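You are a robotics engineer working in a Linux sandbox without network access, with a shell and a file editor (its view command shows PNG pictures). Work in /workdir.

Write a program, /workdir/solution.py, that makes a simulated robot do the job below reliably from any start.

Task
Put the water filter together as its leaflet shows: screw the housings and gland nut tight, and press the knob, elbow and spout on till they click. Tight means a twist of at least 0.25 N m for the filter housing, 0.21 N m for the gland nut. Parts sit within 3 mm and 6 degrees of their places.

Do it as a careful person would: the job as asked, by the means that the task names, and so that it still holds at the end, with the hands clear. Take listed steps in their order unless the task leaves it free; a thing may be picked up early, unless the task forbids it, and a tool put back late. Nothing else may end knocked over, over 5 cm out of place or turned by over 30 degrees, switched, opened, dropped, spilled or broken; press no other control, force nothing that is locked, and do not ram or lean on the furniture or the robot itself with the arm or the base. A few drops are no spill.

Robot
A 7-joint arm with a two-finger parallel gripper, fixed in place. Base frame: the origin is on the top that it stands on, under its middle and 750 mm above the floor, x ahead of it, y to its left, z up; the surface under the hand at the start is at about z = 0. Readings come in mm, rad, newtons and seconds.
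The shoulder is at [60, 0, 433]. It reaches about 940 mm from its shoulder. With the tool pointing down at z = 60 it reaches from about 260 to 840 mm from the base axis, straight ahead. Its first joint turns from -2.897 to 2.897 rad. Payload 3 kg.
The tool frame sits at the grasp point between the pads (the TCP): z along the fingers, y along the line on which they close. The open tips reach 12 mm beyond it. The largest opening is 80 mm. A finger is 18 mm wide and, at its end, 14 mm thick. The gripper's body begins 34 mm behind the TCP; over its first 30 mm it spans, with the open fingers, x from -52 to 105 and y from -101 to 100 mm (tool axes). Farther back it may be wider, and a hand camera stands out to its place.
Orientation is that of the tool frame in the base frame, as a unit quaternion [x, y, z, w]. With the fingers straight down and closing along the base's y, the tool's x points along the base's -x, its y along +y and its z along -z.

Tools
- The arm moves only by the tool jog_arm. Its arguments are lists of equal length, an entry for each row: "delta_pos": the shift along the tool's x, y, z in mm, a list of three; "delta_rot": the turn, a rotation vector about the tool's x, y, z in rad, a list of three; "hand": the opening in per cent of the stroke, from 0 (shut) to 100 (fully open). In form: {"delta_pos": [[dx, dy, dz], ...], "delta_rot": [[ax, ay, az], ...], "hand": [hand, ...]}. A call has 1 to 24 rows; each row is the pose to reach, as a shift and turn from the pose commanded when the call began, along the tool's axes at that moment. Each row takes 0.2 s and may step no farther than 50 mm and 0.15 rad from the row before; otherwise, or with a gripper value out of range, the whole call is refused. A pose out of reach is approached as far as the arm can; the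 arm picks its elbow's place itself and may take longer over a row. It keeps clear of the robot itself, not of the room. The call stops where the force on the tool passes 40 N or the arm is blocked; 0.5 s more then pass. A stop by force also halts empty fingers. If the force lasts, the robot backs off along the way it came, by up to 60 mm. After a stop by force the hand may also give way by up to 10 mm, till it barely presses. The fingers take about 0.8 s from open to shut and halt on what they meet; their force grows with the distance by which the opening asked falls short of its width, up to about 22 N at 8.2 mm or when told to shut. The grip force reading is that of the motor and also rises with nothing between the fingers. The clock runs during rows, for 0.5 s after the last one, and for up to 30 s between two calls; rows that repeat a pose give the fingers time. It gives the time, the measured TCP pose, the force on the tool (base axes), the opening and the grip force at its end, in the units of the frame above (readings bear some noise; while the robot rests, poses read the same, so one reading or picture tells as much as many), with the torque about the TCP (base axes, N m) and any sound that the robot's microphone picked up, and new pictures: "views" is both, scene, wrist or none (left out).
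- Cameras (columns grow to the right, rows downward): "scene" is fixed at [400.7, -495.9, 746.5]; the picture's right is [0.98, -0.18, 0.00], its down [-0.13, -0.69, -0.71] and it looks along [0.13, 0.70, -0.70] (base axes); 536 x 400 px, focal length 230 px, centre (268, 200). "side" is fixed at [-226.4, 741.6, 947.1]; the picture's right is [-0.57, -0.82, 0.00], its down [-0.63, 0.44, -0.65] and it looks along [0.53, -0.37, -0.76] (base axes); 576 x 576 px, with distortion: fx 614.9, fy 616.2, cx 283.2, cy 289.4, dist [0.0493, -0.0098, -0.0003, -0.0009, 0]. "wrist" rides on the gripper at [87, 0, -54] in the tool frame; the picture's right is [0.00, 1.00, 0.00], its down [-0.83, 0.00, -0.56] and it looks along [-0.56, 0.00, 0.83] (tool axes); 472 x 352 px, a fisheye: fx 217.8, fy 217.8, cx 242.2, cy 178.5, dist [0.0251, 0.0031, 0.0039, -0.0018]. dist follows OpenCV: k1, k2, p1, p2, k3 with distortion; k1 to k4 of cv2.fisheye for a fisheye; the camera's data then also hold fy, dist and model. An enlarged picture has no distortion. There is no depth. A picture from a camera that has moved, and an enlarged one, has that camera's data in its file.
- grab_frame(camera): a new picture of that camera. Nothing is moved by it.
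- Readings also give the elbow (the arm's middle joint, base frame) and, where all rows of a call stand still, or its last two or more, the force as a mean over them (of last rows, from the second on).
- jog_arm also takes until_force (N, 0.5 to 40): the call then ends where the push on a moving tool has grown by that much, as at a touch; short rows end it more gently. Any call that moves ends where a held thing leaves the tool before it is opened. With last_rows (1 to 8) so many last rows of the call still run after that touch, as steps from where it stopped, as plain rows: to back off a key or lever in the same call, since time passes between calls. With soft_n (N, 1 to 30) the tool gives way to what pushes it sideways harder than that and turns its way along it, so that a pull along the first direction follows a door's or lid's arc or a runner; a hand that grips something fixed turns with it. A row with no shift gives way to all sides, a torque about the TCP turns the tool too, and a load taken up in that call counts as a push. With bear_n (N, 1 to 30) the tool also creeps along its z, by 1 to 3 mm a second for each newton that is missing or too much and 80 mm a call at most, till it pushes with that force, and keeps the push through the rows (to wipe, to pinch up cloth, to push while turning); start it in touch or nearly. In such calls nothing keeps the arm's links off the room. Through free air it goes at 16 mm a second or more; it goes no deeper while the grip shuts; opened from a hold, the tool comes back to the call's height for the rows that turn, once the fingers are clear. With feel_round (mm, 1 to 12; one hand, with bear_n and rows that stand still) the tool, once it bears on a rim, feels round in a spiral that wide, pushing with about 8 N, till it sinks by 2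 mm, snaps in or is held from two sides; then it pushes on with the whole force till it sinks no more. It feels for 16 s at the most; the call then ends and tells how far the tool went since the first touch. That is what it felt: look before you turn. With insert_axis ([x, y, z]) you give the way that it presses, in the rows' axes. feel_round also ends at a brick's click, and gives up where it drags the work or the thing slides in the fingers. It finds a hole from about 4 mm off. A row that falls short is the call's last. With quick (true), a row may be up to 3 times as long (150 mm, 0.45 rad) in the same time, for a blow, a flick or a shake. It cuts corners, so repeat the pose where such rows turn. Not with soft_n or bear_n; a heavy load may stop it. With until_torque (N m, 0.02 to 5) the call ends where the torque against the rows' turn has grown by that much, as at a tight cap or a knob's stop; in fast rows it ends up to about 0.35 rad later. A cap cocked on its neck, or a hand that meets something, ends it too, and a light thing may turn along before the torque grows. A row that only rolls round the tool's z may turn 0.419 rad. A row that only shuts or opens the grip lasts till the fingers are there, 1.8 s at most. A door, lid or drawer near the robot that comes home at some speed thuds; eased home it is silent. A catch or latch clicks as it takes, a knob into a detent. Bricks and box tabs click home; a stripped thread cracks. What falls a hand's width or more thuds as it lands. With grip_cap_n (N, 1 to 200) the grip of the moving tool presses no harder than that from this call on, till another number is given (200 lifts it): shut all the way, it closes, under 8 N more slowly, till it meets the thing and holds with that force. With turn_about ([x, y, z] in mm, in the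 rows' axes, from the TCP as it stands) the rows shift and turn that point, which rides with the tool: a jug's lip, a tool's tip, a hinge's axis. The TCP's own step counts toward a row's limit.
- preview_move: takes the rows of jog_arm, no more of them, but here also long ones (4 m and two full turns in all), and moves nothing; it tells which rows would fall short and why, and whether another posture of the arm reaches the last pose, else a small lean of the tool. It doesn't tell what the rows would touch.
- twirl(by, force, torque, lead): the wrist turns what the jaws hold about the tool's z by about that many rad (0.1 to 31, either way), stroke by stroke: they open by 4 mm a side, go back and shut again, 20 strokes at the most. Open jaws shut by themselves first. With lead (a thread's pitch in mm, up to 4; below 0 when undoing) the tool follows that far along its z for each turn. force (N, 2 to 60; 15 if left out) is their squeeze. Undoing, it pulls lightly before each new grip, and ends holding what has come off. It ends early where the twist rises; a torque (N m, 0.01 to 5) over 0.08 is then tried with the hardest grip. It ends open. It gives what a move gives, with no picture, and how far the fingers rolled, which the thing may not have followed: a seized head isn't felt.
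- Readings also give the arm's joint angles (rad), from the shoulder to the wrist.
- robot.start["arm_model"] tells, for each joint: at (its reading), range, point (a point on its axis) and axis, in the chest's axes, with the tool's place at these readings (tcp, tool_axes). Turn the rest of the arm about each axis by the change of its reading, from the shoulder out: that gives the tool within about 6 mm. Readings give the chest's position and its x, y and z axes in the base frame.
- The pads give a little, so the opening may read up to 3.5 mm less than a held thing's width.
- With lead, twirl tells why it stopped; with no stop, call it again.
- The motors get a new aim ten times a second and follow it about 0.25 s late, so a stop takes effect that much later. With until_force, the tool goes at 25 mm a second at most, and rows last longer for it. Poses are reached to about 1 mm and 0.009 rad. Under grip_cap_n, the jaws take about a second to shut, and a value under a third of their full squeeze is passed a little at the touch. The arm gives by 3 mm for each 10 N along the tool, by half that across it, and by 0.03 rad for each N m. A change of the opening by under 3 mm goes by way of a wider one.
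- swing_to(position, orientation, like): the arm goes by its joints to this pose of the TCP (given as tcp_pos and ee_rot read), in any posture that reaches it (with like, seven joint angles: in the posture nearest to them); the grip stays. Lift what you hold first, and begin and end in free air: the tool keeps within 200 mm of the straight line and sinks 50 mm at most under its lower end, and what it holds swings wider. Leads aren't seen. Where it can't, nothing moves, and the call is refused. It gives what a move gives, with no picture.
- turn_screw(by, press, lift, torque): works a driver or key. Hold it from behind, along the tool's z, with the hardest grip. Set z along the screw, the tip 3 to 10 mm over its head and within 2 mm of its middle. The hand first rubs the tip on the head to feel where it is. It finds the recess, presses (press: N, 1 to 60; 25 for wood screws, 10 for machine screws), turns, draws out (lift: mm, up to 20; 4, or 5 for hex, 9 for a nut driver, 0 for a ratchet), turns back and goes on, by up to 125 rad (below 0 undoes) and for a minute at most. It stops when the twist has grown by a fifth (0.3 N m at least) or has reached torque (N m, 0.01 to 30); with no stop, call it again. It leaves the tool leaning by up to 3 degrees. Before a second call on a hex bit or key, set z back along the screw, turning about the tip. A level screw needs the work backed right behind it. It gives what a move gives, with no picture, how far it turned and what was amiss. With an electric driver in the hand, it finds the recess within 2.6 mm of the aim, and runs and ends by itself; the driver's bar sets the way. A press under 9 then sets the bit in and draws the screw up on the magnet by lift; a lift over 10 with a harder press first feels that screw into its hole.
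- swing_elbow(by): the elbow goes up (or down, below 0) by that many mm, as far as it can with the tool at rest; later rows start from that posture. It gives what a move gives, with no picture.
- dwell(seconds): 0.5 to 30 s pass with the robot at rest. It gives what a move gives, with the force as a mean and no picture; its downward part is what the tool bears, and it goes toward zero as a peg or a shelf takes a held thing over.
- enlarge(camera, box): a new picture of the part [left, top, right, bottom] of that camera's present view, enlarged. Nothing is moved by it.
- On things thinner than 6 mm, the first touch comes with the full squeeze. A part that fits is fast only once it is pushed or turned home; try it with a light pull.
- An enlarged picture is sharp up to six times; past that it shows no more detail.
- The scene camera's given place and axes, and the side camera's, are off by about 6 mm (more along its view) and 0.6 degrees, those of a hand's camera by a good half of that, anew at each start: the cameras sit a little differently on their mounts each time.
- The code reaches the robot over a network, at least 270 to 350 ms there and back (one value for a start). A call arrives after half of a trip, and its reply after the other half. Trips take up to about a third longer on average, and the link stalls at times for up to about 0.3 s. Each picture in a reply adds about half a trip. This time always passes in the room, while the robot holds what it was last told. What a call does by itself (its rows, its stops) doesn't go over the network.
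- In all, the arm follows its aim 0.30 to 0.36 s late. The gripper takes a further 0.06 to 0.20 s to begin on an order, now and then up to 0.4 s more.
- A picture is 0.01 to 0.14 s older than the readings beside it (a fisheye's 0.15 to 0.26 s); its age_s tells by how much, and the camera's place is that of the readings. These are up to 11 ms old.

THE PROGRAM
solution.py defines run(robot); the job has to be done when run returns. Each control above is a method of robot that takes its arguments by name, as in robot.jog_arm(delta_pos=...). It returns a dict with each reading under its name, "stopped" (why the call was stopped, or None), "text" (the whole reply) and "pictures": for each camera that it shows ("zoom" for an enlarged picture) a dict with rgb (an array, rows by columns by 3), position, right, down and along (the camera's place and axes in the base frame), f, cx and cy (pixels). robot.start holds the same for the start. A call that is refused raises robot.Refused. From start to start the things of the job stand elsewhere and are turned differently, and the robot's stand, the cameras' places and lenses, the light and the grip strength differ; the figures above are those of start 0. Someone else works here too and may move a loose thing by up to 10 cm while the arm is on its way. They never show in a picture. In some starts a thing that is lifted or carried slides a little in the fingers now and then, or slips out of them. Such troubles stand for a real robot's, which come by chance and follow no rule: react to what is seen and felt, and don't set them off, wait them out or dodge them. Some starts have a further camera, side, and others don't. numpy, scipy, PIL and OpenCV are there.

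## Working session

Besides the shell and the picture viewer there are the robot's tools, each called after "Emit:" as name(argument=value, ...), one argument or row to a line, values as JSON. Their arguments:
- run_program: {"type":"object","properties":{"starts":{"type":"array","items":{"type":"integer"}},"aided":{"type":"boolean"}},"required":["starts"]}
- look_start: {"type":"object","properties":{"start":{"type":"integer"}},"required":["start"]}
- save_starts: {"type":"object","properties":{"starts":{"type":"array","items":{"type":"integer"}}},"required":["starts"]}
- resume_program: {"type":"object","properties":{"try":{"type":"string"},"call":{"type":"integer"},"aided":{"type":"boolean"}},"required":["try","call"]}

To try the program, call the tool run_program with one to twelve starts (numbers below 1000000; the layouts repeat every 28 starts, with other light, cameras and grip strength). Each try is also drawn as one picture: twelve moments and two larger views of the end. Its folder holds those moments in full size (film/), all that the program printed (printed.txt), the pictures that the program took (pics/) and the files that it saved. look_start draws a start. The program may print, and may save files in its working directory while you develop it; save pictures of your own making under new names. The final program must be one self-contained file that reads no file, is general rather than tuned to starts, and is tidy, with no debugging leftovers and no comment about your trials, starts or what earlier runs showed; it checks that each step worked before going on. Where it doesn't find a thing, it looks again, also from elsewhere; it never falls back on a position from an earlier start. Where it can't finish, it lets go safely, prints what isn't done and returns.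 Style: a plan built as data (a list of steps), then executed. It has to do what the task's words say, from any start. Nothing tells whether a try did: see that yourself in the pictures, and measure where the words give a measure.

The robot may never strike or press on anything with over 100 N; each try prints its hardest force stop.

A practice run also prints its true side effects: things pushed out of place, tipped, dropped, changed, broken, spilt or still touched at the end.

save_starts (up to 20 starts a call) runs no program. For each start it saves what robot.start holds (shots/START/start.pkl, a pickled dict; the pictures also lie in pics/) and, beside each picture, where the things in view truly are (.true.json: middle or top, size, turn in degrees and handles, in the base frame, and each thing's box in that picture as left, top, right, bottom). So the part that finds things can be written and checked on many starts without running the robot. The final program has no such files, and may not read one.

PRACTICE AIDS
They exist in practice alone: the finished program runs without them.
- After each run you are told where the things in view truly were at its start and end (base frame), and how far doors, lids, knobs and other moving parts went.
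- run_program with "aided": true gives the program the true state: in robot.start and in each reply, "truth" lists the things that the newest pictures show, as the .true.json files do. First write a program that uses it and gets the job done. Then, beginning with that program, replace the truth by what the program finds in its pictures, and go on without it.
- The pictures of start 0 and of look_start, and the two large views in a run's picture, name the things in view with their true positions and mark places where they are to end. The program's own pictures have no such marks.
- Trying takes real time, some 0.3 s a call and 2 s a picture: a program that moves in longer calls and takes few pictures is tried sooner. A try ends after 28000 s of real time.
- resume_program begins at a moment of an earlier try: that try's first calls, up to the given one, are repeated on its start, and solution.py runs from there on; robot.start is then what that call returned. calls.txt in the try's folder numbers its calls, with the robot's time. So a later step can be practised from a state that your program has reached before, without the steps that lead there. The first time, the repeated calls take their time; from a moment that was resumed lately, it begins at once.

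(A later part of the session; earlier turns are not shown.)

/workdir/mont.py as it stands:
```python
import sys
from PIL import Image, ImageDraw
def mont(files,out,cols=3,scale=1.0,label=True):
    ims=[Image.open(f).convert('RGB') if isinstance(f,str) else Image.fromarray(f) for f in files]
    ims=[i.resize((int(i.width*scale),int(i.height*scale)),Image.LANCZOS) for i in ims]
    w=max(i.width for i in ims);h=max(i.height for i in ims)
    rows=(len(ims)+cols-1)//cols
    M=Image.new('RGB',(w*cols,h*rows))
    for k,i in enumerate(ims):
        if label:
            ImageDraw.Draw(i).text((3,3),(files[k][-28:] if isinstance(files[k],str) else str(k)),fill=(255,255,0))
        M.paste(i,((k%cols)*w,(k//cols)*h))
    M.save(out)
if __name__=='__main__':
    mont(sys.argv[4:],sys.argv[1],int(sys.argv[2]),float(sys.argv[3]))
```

View /workdir/tmp/a.png

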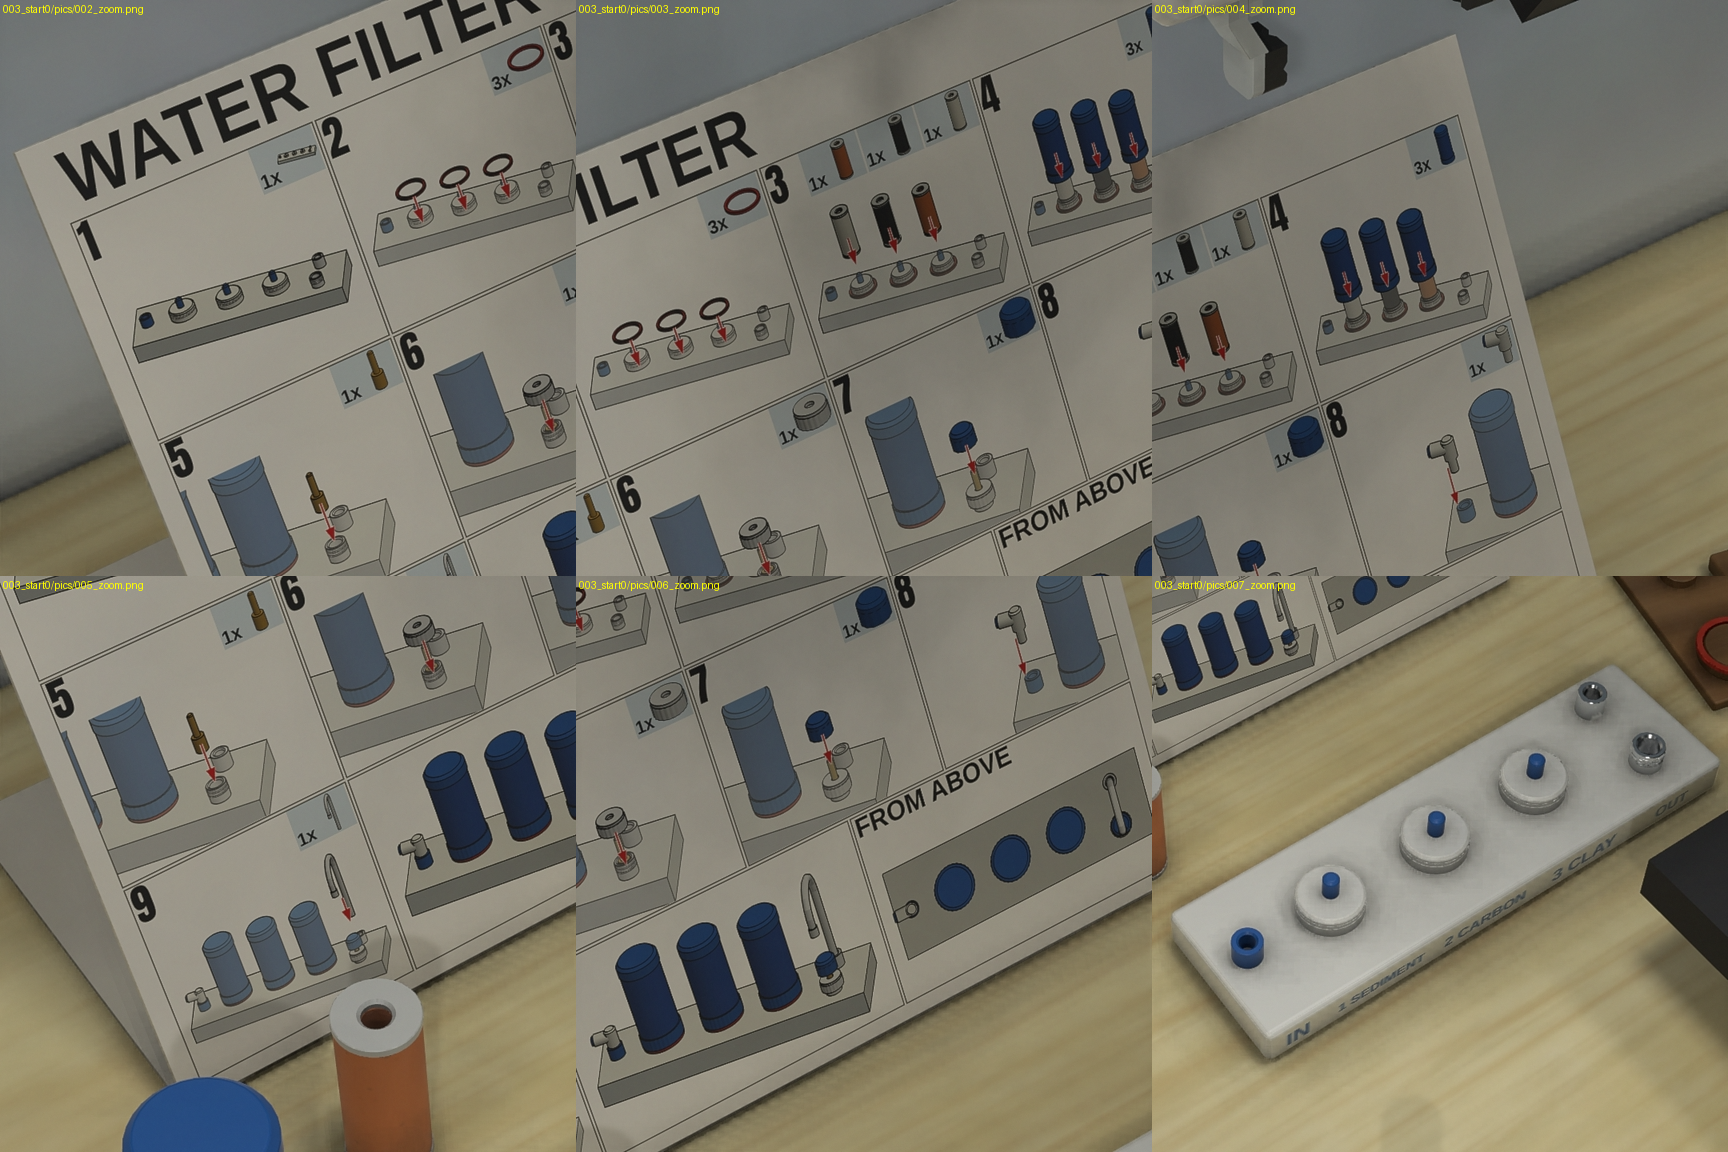

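```bash
cd /workdir; python3 - <<'E'
import json,pickle,glob,numpy as np
for s in range(28):
    d=pickle.load(open(f'shots/{s}/start.pkl','rb'))
    T={}
    for c in d['pictures']:
        for t in json.load(open(f'shots/{s}/pics/000_{c}.true.json'))['things']:
            T[(t['name'],tuple(t['centre']))]=t
    print('---',s,d['tcp_pos'],d['ee_rot'],list(d['pictures']),[ (np.round(p['position']).tolist(),p['f'],p['rgb'].shape[:2]) for p in d['pictures'].values()], d['chest position'])
    print('   ','; '.join(f"{k[0].split()[-1] if 'cart' not in k[0] else k[0].split()[0]} {[int(x) for x in t['centre']]} y{int(t['yaw'])} t{t['tilt']}" for k,t in sorted(T.items())))
E
python3 mont.py tmp/a.png 4 0.85 shots/{1..12}/pics/000_side.png
```

```text
--- 0 [486.0, 192.5, 377.7] [0.0, 1.0, 0.0, 0.0] ['scene', 'wrist', 'side'] [([401.0, -496.0, 746.0], 229.5, (400, 536)), ([399.0, 192.0, 431.0], 217.8, (352, 472)), ([-226.0, 742.0, 947.0], 614.9, (576, 576))] [-0.1, 0.1, 433.0]
    black [326, 598, 43] y14 t0; base [265, 260, 32] y-90 t0; housing [237, 677, 60] y-158 t0; housing [347, 518, 60] y32 t0; housing [353, 683, 60] y45 t0; nut [90, -143, 7] y77 t0; elbow [378, -60, 18] y-39 t90; orange [382, 427, 43] y23 t0; ring [252, -169, 20] y-103 t0; ring [270, -91, 20] y-103 t0; ring [287, -13, 20] y-103 t0; spout [421, -169, 86] y167 t1; knob [377, -195, 20] y86 t0; spindle [168, -245, 22] y-122 t0; leaflet [538, 275, 133] y-90 t0; white [64, 453, 43] y-124 t0
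--- 1 [470.6, 117.9, 301.2] [0.001, 1.0, 0.0, 0.0] ['scene', 'wrist', 'side'] [([400.0, 498.0, 745.0], 219.2, (400, 536)), ([384.0, 118.0, 355.0], 217.8, (352, 472)), ([1027.0, 484.0, 720.0], 494.1, (576, 576))] [-0.1, -0.0, 433.0]
    black [107, 340, 43] y-126 t0; base [290, 215, 32] y0 t0; housing [-133, 342, 60] y51 t0; housing [46, 450, 60] y-91 t0; housing [252, 341, 60] y157 t0; board [620, 252, 22] y0 t0; nut [630, 469, 7] y119 t0; elbow [750, 148, 11] y102 t104; orange [377, 315, 43] y-53 t0; ring [540, 170, 20] y0 t0; ring [620, 170, 20] y0 t0; ring [700, 170, 20] y0 t0; spout [662, 335, 86] y-90 t1; knob [648, 417, 10] y-173 t0; spindle [570, 75, 22] y-100 t0; white [220, 76, 43] y-10 t0
--- 2 [262.0, -464.3, 356.3] [0.0, 1.0, 0.0, 0.0] ['scene', 'wrist', 'side'] [([51.0, -498.0, 745.0], 228.1, (400, 536)), ([175.0, -464.0, 410.0], 217.8, (352, 472)), ([771.0, 231.0, 862.0], 527.3, (576, 576))] [0.1, -0.2, 433.0]
    black [532, 146, 43] y135 t0; housing [212, 71, 60] y129 t0; housing [406, -154, 60] y-179 t0; housing [471, 212, 60] y39 t0; board [23, -405, 22] y-135 t0; nut [-80, -284, 7] y87 t0; elbow [191, -466, 8] y-106 t90; orange [507, -35, 43] y-126 t0; ring [-92, -403, 20] y-135 t0; ring [-35, -346, 20] y-135 t0; ring [21, -290, 20] y-135 t0; spout [52, -493, 86] y135 t1; knob [-211, -359, 10] y94 t0; spindle [0, -409, 32] y112 t0; leaflet [444, -365, 133] y-137 t0; white [383, 195, 43] y107 t0
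--- 3 [65.4, -430.9, 321.3] [0.0, 1.0, 0.0, 0.0] ['scene', 'wrist', 'side'] [([399.0, -498.0, 745.0], 236.8, (400, 536)), ([-22.0, -431.0, 375.0], 217.8, (352, 472)), ([849.0, 107.0, 914.0], 478.7, (576, 576))] [0.1, 0.2, 432.9]
    black [655, -395, 43] y33 t0; housing [643, -282, 60] y78 t0; housing [700, -117, 60] y79 t0; housing [743, -303, 60] y-56 t0; board [91, -245, 22] y179 t0; nut [386, -315, 7] y32 t0; elbow [185, -325, 18] y163 t90; orange [508, -110, 43] y-32 t0; ring [13, -160, 20] y179 t0; ring [93, -162, 20] y179 t0; ring [172, -164, 20] y179 t0; spout [47, -326, 86] y89 t1; knob [-66, -212, 10] y-65 t0; spindle [288, -326, 22] y160 t0; leaflet [363, -530, 133] y-178 t0; white [766, -27, 43] y-68 t0
--- 4 [318.3, -286.3, 298.1] [0.0, 1.0, 0.0, 0.0] ['scene', 'wrist', 'side'] [([53.0, -648.0, 586.0], 244.6, (400, 536)), ([232.0, -287.0, 352.0], 217.8, (352, 472)), ([600.0, 437.0, 977.0], 546.2, (576, 576))] [0.1, -0.1, 433.1]
    black [351, 272, 43] y-141 t0; base [301, -74, 32] y-135 t0; housing [212, 128, 60] y-35 t0; housing [533, 235, 60] y-65 t0; housing [635, 184, 60] y-150 t0; nut [28, -461, 17] y56 t0; elbow [115, -488, 13] y123 t86; orange [473, 94, 43] y124 t0; ring [-60, -385, 20] y-124 t0; ring [-15, -319, 20] y-124 t0; ring [30, -253, 20] y-124 t0; spout [98, -446, 86] y146 t1; knob [-30, -446, 20] y-38 t0; spindle [297, -309, 22] y55 t0; leaflet [568, -215, 133] y-131 t0; white [524, -16, 43] y31 t0
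--- 5 [376.2, -372.3, 365.5] [0.0, 1.0, 0.0, 0.0] ['scene', 'wrist', 'side'] [([51.0, -646.0, 587.0], 276.0, (400, 536)), ([290.0, -372.0, 419.0], 217.8, (352, 472)), ([-223.0, -637.0, 744.0], 520.1, (576, 576))] [0.0, -0.2, 433.0]
    black [689, 127, 43] y-30 t0; housing [220, 39, 60] y-124 t0; housing [366, 318, 60] y55 t0; housing [472, 168, 60] y-1 t0; nut [257, -453, 7] y-27 t0; elbow [196, -305, 18] y107 t90; orange [412, 226, 43] y179 t0; ring [-30, -340, 20] y-133 t0; ring [24, -282, 20] y-133 t0; ring [79, -223, 20] y-133 t0; spout [117, -425, 86] y137 t1; knob [-58, -188, 10] y58 t0; spindle [369, -153, 22] y-86 t0; leaflet [526, -253, 133] y-128 t0; white [565, 262, 43] y-41 t0
--- 6 [552.5, 71.6, 323.5] [0.0, 1.0, 0.0, 0.0] ['scene', 'wrist', 'side'] [([50.0, -497.0, 586.0], 179.6, (400, 536)), ([466.0, 72.0, 377.0], 217.8, (352, 472)), ([86.0, -611.0, 1025.0], 500.0, (576, 576))] [-0.1, -0.1, 433.0]
    black [228, 139, 43] y3 t0; housing [528, 141, 60] y140 t0; housing [602, 211, 60] y138 t0; housing [785, 85, 60] y-156 t0; nut [-5, -183, 7] y73 t0; dome [670, 274, 19] y-135 t0; elbow [-42, -446, 8] y-58 t90; float [633, 343, 45] y-135 t0; orange [537, 17, 43] y27 t0; ring [-21, -332, 20] y-135 t0; ring [35, -276, 20] y-135 t0; ring [92, -219, 20] y-135 t0; spout [122, -422, 86] y135 t1; knob [-150, -196, 10] y-156 t0; spindle [180, -320, 32] y-156 t0; white [431, 287, 43] y-115 t0
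--- 7 [344.6, -367.6, 297.1] [0.0, 1.0, 0.0, 0.0] ['scene', 'wrist', 'side'] [([50.0, -647.0, 586.0], 207.9, (400, 536)), ([258.0, -367.0, 351.0], 217.8, (352, 472)), ([488.0, 322.0, 920.0], 611.6, (576, 576))] [-0.1, -0.1, 433.0]
    black [412, 10, 43] y-52 t0; base [230, -145, 32] y-135 t0; housing [272, 89, 60] y-61 t0; housing [433, 107, 60] y-119 t0; housing [576, -129, 60] y68 t0; nut [173, -609, 7] y-90 t0; elbow [-106, -519, 8] y176 t90; orange [312, 178, 43] y-94 t0; ring [-99, -421, 20] y-135 t0; ring [-43, -364, 20] y-135 t0; ring [14, -307, 20] y-135 t0; spout [45, -509, 86] y135 t1; knob [-46, -573, 10] y40 t0; spindle [308, -266, 22] y138 t0; leaflet [397, -398, 133] y-134 t0; white [432, -141, 43] y25 t0
--- 8 [458.4, 21.8, 305.5] [0.0, 1.0, 0.0, 0.0] ['scene', 'wrist', 'side'] [([398.0, -497.0, 746.0], 263.9, (400, 536)), ([373.0, 22.0, 359.0], 217.8, (352, 472)), ([-224.0, -738.0, 1122.0], 770.4, (576, 576))] [-0.1, -0.0, 433.0]
    black [87, 367, 43] y-144 t0; base [265, 110, 32] y-90 t0; housing [251, 355, 60] y99 t0; housing [386, 173, 60] y65 t0; housing [463, 451, 60] y-51 t0; nut [388, -60, 7] y51 t0; elbow [378, 87, 8] y-1 t90; orange [434, 353, 43] y-131 t0; ring [113, -188, 20] y-86 t0; ring [118, -268, 20] y-86 t0; ring [123, -348, 20] y-86 t0; spout [286, -299, 86] y-176 t1; knob [479, -253, 10] y8 t0; spindle [172, -287, 32] y177 t0; leaflet [540, 81, 133] y-90 t0; white [71, 562, 43] y60 t0
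--- 9 [444.1, -129.3, 287.2] [-0.001, 1.0, 0.0, 0.0] ['scene', 'wrist', 'side'] [([221.0, 498.0, 745.0], 179.6, (400, 536)), ([357.0, -129.0, 341.0], 217.8, (352, 472)), ([-545.0, -1364.0, 1059.0], 777.3, (576, 576))] [0.2, 0.2, 432.9]
    black [396, 281, 43] y-10 t0; housing [31, 404, 60] y-126 t0; housing [145, 335, 60] y-90 t0; housing [355, 366, 60] y-159 t0; board [293, -275, 22] y-84 t0; nut [307, -436, 7] y-94 t0; elbow [482, -249, 8] y151 t90; orange [514, 398, 43] y-26 t0; ring [202, -204, 20] y-84 t0; ring [211, -284, 20] y-84 t0; ring [219, -363, 20] y-84 t0; spout [379, -307, 86] y-174 t1; knob [333, -255, 20] y24 t0; spindle [365, 59, 22] y-80 t0; leaflet [552, 64, 133] y-89 t0; white [397, 157, 43] y-142 t0
--- 10 [411.0, -264.1, 304.8] [0.0, 1.0, 0.0, 0.0] ['scene', 'wrist', 'side'] [([52.0, -647.0, 746.0], 231.2, (400, 536)), ([324.0, -264.0, 358.0], 217.8, (352, 472)), ([-1754.0, -558.0, 1289.0], 777.3, (576, 576))] [0.0, -0.0, 433.0]
    black [291, 242, 43] y-70 t0; base [230, -145, 32] y-135 t0; housing [220, 111, 60] y-145 t0; housing [294, -250, 60] y-100 t0; housing [597, -10, 60] y9 t0; nut [168, -390, 14] y-60 t29; elbow [-79, -492, 12] y-170 t90; orange [461, 9, 43] y-138 t0; ring [-96, -388, 20] y-140 t0; ring [-34, -337, 20] y-140 t0; ring [27, -286, 20] y-140 t0; spout [38, -491, 86] y130 t1; knob [-198, -337, 10] y-70 t0; spindle [80, -400, 32] y-86 t0; leaflet [428, -356, 133] y-132 t0; white [570, -115, 43] y93 t0
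--- 11 [221.8, -429.3, 320.4] [0.0, 1.0, 0.0, 0.0] ['scene', 'wrist', 'side'] [([51.0, -498.0, 585.0], 208.6, (400, 536)), ([135.0, -430.0, 374.0], 217.8, (352, 472)), ([487.0, 515.0, 864.0], 590.3, (576, 576))] [-0.0, 0.0, 433.1]
    black [258, 65, 43] y-16 t0; housing [488, -57, 60] y-15 t0; housing [540, 126, 60] y-147 t0; housing [611, -96, 60] y-47 t0; board [43, -350, 22] y-137 t0; nut [95, -330, 17] y-61 t0; elbow [-54, -481, 8] y-77 t90; orange [260, 196, 43] y-47 t0; ring [-71, -345, 20] y-137 t0; ring [-13, -290, 20] y-137 t0; ring [46, -236, 20] y-137 t0; spout [69, -439, 86] y133 t1; knob [284, -241, 10] y-18 t0; spindle [81, -595, 22] y-164 t0; leaflet [438, -355, 133] y-141 t0; white [439, 98, 43] y13 t0
--- 12 [478.2, 82.0, 313.4] [0.0, 1.0, 0.0, 0.0] ['scene', 'wrist', 'side'] [([400.0, 499.0, 745.0], 179.6, (400, 536)), ([392.0, 81.0, 367.0], 217.8, (352, 472)), ([-160.0, 924.0, 966.0], 544.5, (576, 576))] [-0.1, -0.0, 433.1]
    black [10, 481, 43] y140 t0; housing [107, 502, 60] y-71 t0; housing [189, 798, 60] y76 t0; housing [376, 714, 60] y-127 t0; board [308, 39, 22] y-91 t0; nut [340, -116, 7] y-111 t0; elbow [257, -126, 8] y-95 t90; orange [163, 708, 43] y89 t0; ring [224, -39, 20] y-91 t0; ring [225, 41, 20] y-91 t0; ring [227, 121, 20] y-91 t0; spout [389, -4, 86] y179 t1; knob [480, 114, 10] y-85 t0; spindle [410, -113, 22] y-118 t0; leaflet [549, 423, 133] y-97 t0; white [363, 490, 43] y5 t0
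--- 13 [312.8, -364.7, 333.8] [0.0, 1.0, 0.0, 0.0] ['scene', 'wrist', 'side'] [([51.0, -498.0, 745.0], 237.1, (400, 536)), ([226.0, -364.0, 387.0], 217.8, (352, 472)), ([-227.0, -670.0, 900.0], 464.7, (576, 576))] [-0.0, 0.0, 433.2]
    black [580, 103, 43] y-91 t0; base [230, -145, 32] y-135 t0; housing [278, 70, 60] y24 t0; housing [411, 128, 60] y-139 t0; housing [486, -24, 60] y-121 t0; nut [-72, -547, 7] y-104 t0; elbow [58, -377, 18] y-63 t90; orange [234, -301, 43] y-178 t0; ring [-92, -403, 20] y-135 t0; ring [-35, -346, 20] y-135 t0; ring [21, -290, 20] y-135 t0; spout [52, -493, 86] y135 t1; knob [-96, -206, 10] y138 t0; spindle [-6, -462, 32] y-79 t0; leaflet [407, -350, 133] y-135 t0; white [508, 74, 43] y85 t0
--- 14 [336.6, -293.5, 277.0] [0.0, 1.0, 0.0, 0.0] ['scene', 'wrist', 'side'] [([398.0, 646.0, 746.0], 266.8, (400, 536)), ([250.0, -293.0, 330.0], 217.8, (352, 472)), ([-126.0, -782.0, 763.0], 489.3, (576, 576))] [-0.1, 0.1, 433.2]
    black [390, 120, 43] y26 t0; housing [241, 297, 60] y167 t0; housing [369, 454, 60] y90 t0; housing [451, 303, 60] y8 t0; board [294, -270, 22] y-93 t0; nut [463, -278, 7] y72 t0; elbow [295, -226, 18] y90 t90; orange [156, 340, 43] y-66 t0; ring [208, -346, 20] y-93 t0; ring [212, -266, 20] y-93 t0; ring [216, -186, 20] y-93 t0; spout [375, -316, 86] y177 t1; knob [542, -378, 10] y-108 t0; spindle [43, -272, 22] y-68 t0; leaflet [568, -5, 133] y-85 t0; white [322, 321, 43] y-75 t0
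--- 15 [485.2, 2.1, 365.5] [0.0, 1.0, 0.0, 0.0] ['scene', 'wrist', 'side'] [([50.0, -646.0, 746.0], 209.9, (400, 536)), ([399.0, 2.0, 419.0], 217.8, (352, 472)), ([-225.0, -857.0, 1264.0], 608.7, (576, 576))] [-0.1, 0.0, 432.8]
    black [690, -36, 43] y-37 t0; housing [311, -253, 60] y-50 t0; housing [405, 182, 60] y-134 t0; housing [440, 286, 60] y-80 t0; nut [158, -574, 7] y-45 t0; dome [600, 204, 19] y-135 t0; elbow [137, -355, 20] y108 t124; float [562, 272, 45] y-135 t0; orange [575, 5, 43] y-78 t0; ring [-92, -403, 20] y-135 t0; ring [-35, -346, 20] y-135 t0; ring [21, -290, 20] y-135 t0; spout [52, -493, 86] y135 t1; knob [-88, -178, 10] y-167 t0; spindle [-8, -591, 22] y-164 t0; white [408, -136, 43] y-39 t0
--- 16 [418.4, -211.8, 304.6] [0.0, 1.0, 0.0, 0.0] ['scene', 'wrist', 'side'] [([402.0, 497.0, 746.0], 210.3, (400, 536)), ([332.0, -212.0, 358.0], 217.8, (352, 472)), ([680.0, 964.0, 1127.0], 709.9, (576, 576))] [-0.1, -0.1, 433.0]
    black [627, 233, 43] y143 t0; housing [447, 257, 60] y-43 t0; housing [779, 145, 60] y55 t0; housing [850, 265, 60] y171 t0; board [229, -182, 22] y-139 t0; nut [246, -144, 17] y-64 t0; elbow [380, -289, 8] y-36 t90; orange [599, 64, 43] y-60 t0; ring [115, -173, 20] y-139 t0; ring [175, -120, 20] y-139 t0; ring [235, -68, 20] y-139 t0; spout [252, -272, 86] y131 t1; knob [174, -320, 14] y-65 t86; spindle [288, -106, 32] y12 t0; leaflet [643, -136, 133] y-140 t0; white [726, 216, 43] y148 t0
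--- 17 [309.8, 270.3, 326.7] [0.0, 1.0, 0.0, 0.0] ['scene', 'wrist', 'side'] [([398.0, -497.0, 746.0], 250.9, (400, 536)), ([223.0, 270.0, 380.0], 217.8, (352, 472)), ([-55.0, -694.0, 654.0], 557.6, (576, 576))] [-0.0, 0.1, 433.1]
    black [244, 292, 43] y92 t0; base [265, 60, 32] y-90 t0; housing [264, 370, 60] y11 t0; housing [352, 402, 60] y60 t0; housing [390, 161, 60] y59 t0; nut [90, -359, 7] y140 t0; elbow [370, -36, 8] y7 t90; orange [128, 360, 43] y-87 t0; ring [227, -375, 20] y-91 t0; ring [228, -295, 20] y-91 t0; ring [229, -215, 20] y-91 t0; spout [392, -339, 86] y179 t1; knob [391, -94, 10] y-86 t0; spindle [298, -334, 32] y104 t0; leaflet [577, 141, 133] y-92 t0; white [403, 311, 43] y110 t0
--- 18 [493.7, 0.2, 310.3] [0.0, 1.0, 0.0, 0.0] ['scene', 'wrist', 'side'] [([52.0, -646.0, 586.0], 223.8, (400, 536)), ([407.0, 0.0, 364.0], 217.8, (352, 472)), ([487.0, 746.0, 761.0], 501.7, (576, 576))] [-0.0, -0.1, 433.0]
    black [275, 154, 43] y-106 t0; base [301, -74, 32] y-135 t0; housing [439, 143, 60] y63 t0; housing [583, 144, 60] y158 t0; housing [687, -72, 60] y-129 t0; nut [-14, -450, 7] y74 t0; elbow [-95, -349, 8] y116 t90; orange [754, 139, 43] y-141 t0; ring [-21, -332, 20] y-135 t0; ring [35, -276, 20] y-135 t0; ring [92, -219, 20] y-135 t0; spout [122, -422, 86] y135 t1; knob [162, -245, 20] y-173 t0; spindle [283, -300, 22] y-151 t0; leaflet [470, -306, 133] y-132 t0; white [472, 223, 43] y71 t0
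--- 19 [439.4, -315.2, 275.0] [0.0, 1.0, 0.0, 0.0] ['scene', 'wrist', 'side'] [([220.0, -497.0, 586.0], 239.0, (400, 536)), ([354.0, -315.0, 329.0], 217.8, (352, 472)), ([-886.0, -1525.0, 1402.0], 777.3, (576, 576))] [-0.0, 0.2, 432.9]
    black [140, 439, 43] y-172 t0; housing [214, 431, 60] y38 t0; housing [378, 286, 60] y-151 t0; housing [393, 182, 60] y72 t0; board [300, -261, 22] y-87 t0; nut [322, -388, 12] y104 t23; elbow [196, -435, 8] y-141 t90; orange [474, 345, 43] y-139 t0; ring [213, -185, 20] y-87 t0; ring [217, -265, 20] y-87 t0; ring [221, -345, 20] y-87 t0; spout [384, -299, 86] y-177 t1; knob [402, -418, 10] y-54 t0; spindle [114, -277, 22] y-112 t0; leaflet [561, 32, 133] y-90 t0; white [141, 266, 43] y-96 t0
--- 20 [183.5, -375.3, 309.4] [0.0, 1.0, 0.0, 0.0] ['scene', 'wrist', 'side'] [([220.0, -498.0, 585.0], 220.7, (400, 536)), ([96.0, -376.0, 363.0], 217.8, (352, 472)), ([543.0, 548.0, 866.0], 542.7, (576, 576))] [0.0, 0.1, 433.1]
    black [367, 217, 43] y43 t0; housing [466, 17, 60] y-172 t0; housing [567, -21, 60] y-145 t0; housing [678, 54, 60] y-23 t0; board [23, -405, 22] y-135 t0; nut [-174, -315, 7] y-76 t0; elbow [-153, -461, 8] y-46 t90; orange [423, 290, 43] y-117 t0; ring [-92, -403, 20] y-135 t0; ring [-35, -346, 20] y-135 t0; ring [21, -290, 20] y-135 t0; spout [52, -493, 86] y135 t1; knob [134, -360, 20] y-157 t0; spindle [25, -436, 32] y-36 t0; leaflet [441, -306, 133] y-144 t0; white [355, 95, 43] y19 t0
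--- 21 [402.0, -271.5, 278.9] [0.0, 1.0, 0.0, 0.0] ['scene', 'wrist', 'side'] [([51.0, -647.0, 746.0], 246.9, (400, 536)), ([315.0, -271.0, 332.0], 217.8, (352, 472)), ([500.0, 526.0, 826.0], 480.0, (576, 576))] [-0.1, -0.1, 433.0]
    black [223, 107, 43] y87 t0; base [230, -145, 32] y-135 t0; housing [443, 57, 60] y82 t0; housing [520, -23, 60] y-102 t0; housing [662, -114, 60] y-6 t0; nut [230, -591, 7] y-82 t0; elbow [-63, -480, 12] y-79 t105; orange [352, 168, 43] y-174 t0; ring [-102, -382, 20] y-136 t0; ring [-44, -326, 20] y-136 t0; ring [14, -271, 20] y-136 t0; spout [40, -475, 86] y134 t1; knob [-82, -195, 10] y-110 t0; spindle [5, -601, 22] y-138 t0; leaflet [432, -317, 133] y-133 t0; white [394, 275, 43] y-139 t0
--- 22 [517.1, -63.8, 367.7] [0.0, 1.0, 0.0, 0.0] ['scene', 'wrist', 'side'] [([218.0, -497.0, 746.0], 197.9, (400, 536)), ([431.0, -64.0, 421.0], 217.8, (352, 472)), ([459.0, 570.0, 962.0], 527.3, (576, 576))] [0.1, -0.1, 433.3]
    black [489, -77, 43] y130 t0; base [301, -74, 32] y-135 t0; housing [266, 89, 60] y-44 t0; housing [389, 169, 60] y68 t0; housing [485, 315, 60] y56 t0; nut [338, -207, 7] y42 t0; elbow [86, -501, 8] y-74 t90; orange [704, -20, 43] y-178 t0; ring [-21, -332, 20] y-135 t0; ring [35, -276, 20] y-135 t0; ring [92, -219, 20] y-135 t0; spout [122, -422, 86] y135 t1; knob [-19, -435, 10] y154 t0; spindle [257, -295, 22] y71 t0; leaflet [530, -266, 133] y-139 t0; white [565, 260, 43] y98 t0
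--- 23 [296.5, -440.0, 327.4] [0.0, 1.0, 0.0, 0.0] ['scene', 'wrist', 'side'] [([51.0, -646.0, 586.0], 270.9, (400, 536)), ([209.0, -440.0, 381.0], 217.8, (352, 472)), ([-179.0, -658.0, 838.0], 495.3, (576, 576))] [-0.0, -0.1, 432.8]
    black [544, -7, 43] y10 t0; housing [231, 135, 60] y-35 t0; housing [336, -201, 60] y-87 t0; housing [520, 78, 60] y-17 t0; board [23, -405, 22] y-135 t0; nut [-171, -338, 7] y-66 t0; elbow [-6, -401, 18] y142 t90; orange [397, 203, 43] y-60 t0; ring [-92, -403, 20] y-135 t0; ring [-35, -346, 20] y-135 t0; ring [21, -290, 20] y-135 t0; spout [52, -493, 86] y135 t1; knob [186, -523, 10] y-163 t0; spindle [298, -279, 22] y48 t0; leaflet [395, -372, 133] y-136 t0; white [446, -16, 43] y124 t0
--- 24 [469.1, -124.2, 342.3] [-0.001, 1.0, 0.0, 0.0] ['scene', 'wrist', 'side'] [([400.0, 645.0, 587.0], 258.7, (400, 536)), ([382.0, -124.0, 396.0], 217.8, (352, 472)), ([373.0, -804.0, 799.0], 477.7, (576, 576))] [0.0, -0.1, 433.1]
    black [264, 231, 43] y-136 t0; base [265, -40, 32] y-90 t0; housing [127, 298, 60] y69 t0; housing [382, 19, 60] y127 t0; housing [382, 323, 60] y-80 t0; nut [313, -294, 17] y90 t0; elbow [250, -542, 8] y-162 t90; orange [192, 219, 43] y159 t0; ring [195, -482, 20] y-93 t0; ring [199, -402, 20] y-93 t0; ring [203, -322, 20] y-93 t0; spout [361, -452, 86] y177 t1; knob [361, -228, 10] y-151 t0; spindle [366, -263, 7] y177 t90; leaflet [545, 68, 133] y-87 t0; white [371, 142, 43] y-136 t0
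--- 25 [425.5, -254.6, 321.7] [0.0, 1.0, 0.0, 0.0] ['scene', 'wrist', 'side'] [([53.0, -499.0, 746.0], 219.4, (400, 536)), ([339.0, -255.0, 375.0], 217.8, (352, 472)), ([-437.0, -475.0, 739.0], 495.1, (576, 576))] [-0.1, 0.1, 432.8]
    black [371, 170, 43] y140 t0; base [301, -74, 32] y-135 t0; housing [496, 211, 60] y169 t0; housing [497, 81, 60] y-42 t0; housing [699, 128, 60] y-45 t0; nut [111, -368, 17] y-25 t0; elbow [63, -502, 8] y-95 t90; orange [411, -123, 43] y-91 t0; ring [-21, -332, 20] y-135 t0; ring [35, -276, 20] y-135 t0; ring [92, -219, 20] y-135 t0; spout [122, -422, 86] y135 t1; knob [234, -396, 10] y26 t0; spindle [319, -504, 22] y-66 t0; leaflet [504, -277, 133] y-134 t0; white [597, 110, 43] y11 t0
--- 26 [103.4, -549.1, 365.4] [0.0, 1.0, 0.0, 0.0] ['scene', 'wrist', 'side'] [([398.0, 496.0, 746.0], 223.2, (400, 536)), ([16.0, -549.0, 419.0], 217.8, (352, 472)), ([791.0, 17.0, 905.0], 499.2, (576, 576))] [-0.1, -0.1, 433.0]
    black [255, 76, 43] y89 t0; housing [422, 52, 60] y112 t0; housing [490, -90, 60] y116 t0; housing [538, 67, 60] y76 t0; board [23, -405, 22] y-135 t0; nut [177, -497, 7] y-60 t0; elbow [212, -275, 8] y-124 t90; orange [187, 39, 43] y90 t0; ring [-92, -403, 20] y-135 t0; ring [-35, -346, 20] y-135 t0; ring [21, -290, 20] y-135 t0; spout [52, -493, 86] y135 t1; knob [-151, -266, 10] y105 t0; spindle [222, -357, 22] y134 t0; white [406, 286, 43] y14 t0
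--- 27 [402.4, -270.9, 307.7] [0.0, 1.0, 0.0, 0.0] ['scene', 'wrist', 'side'] [([50.0, -646.0, 586.0], 215.4, (400, 536)), ([316.0, -272.0, 361.0], 217.8, (352, 472)), ([-942.0, -531.0, 867.0], 703.7, (576, 576))] [0.0, 0.0, 433.2]
    black [474, 90, 43] y-65 t0; base [230, -145, 32] y-135 t0; housing [235, 53, 60] y89 t0; housing [288, -266, 60] y-33 t0; housing [625, 48, 60] y-124 t0; nut [-87, -205, 7] y-100 t0; elbow [-31, -502, 18] y-122 t92; orange [512, 43, 43] y-18 t0; ring [-92, -403, 20] y-135 t0; ring [-35, -346, 20] y-135 t0; ring [21, -290, 20] y-135 t0; spout [52, -493, 86] y135 t1; knob [32, -599, 10] y57 t0; spindle [-4, -397, 32] y36 t0; leaflet [407, -357, 133] y-136 t0; white [333, -183, 43] y140 t0
```

View /workdir/tmp/a.png

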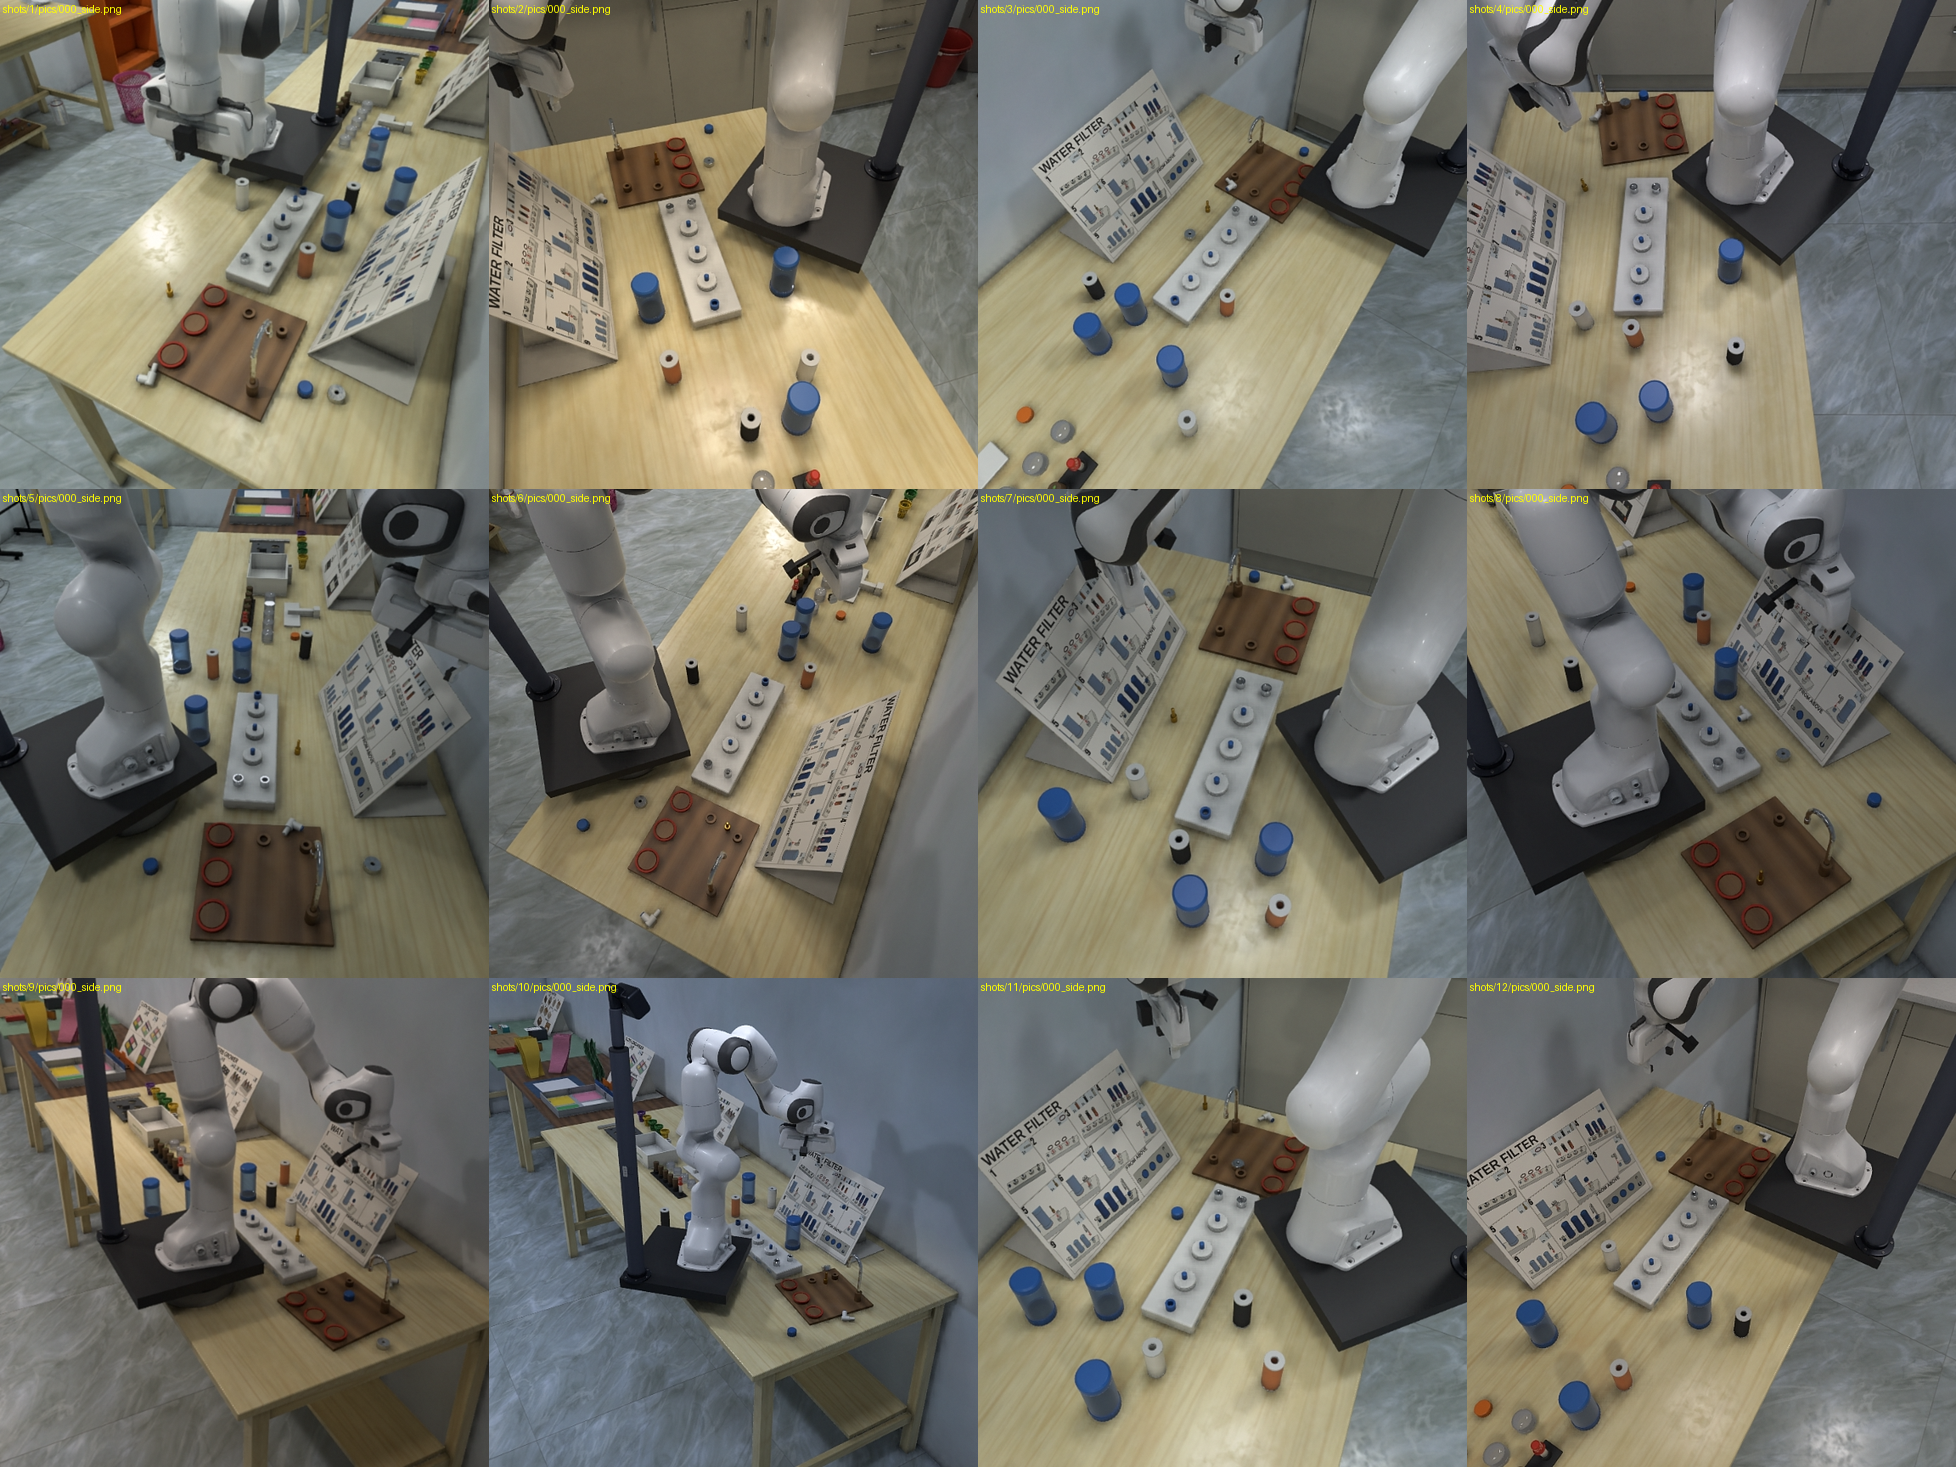

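```bash
cd /workdir; python3 mont.py tmp/a.png 5 0.68 shots/{13..27}/pics/000_side.png; python3 mont.py tmp/b.png 4 0.9 shots/{1,2,3,6,9,12,16,19,24,26,10,8}/pics/000_scene.png
```

```text
(no output)
```

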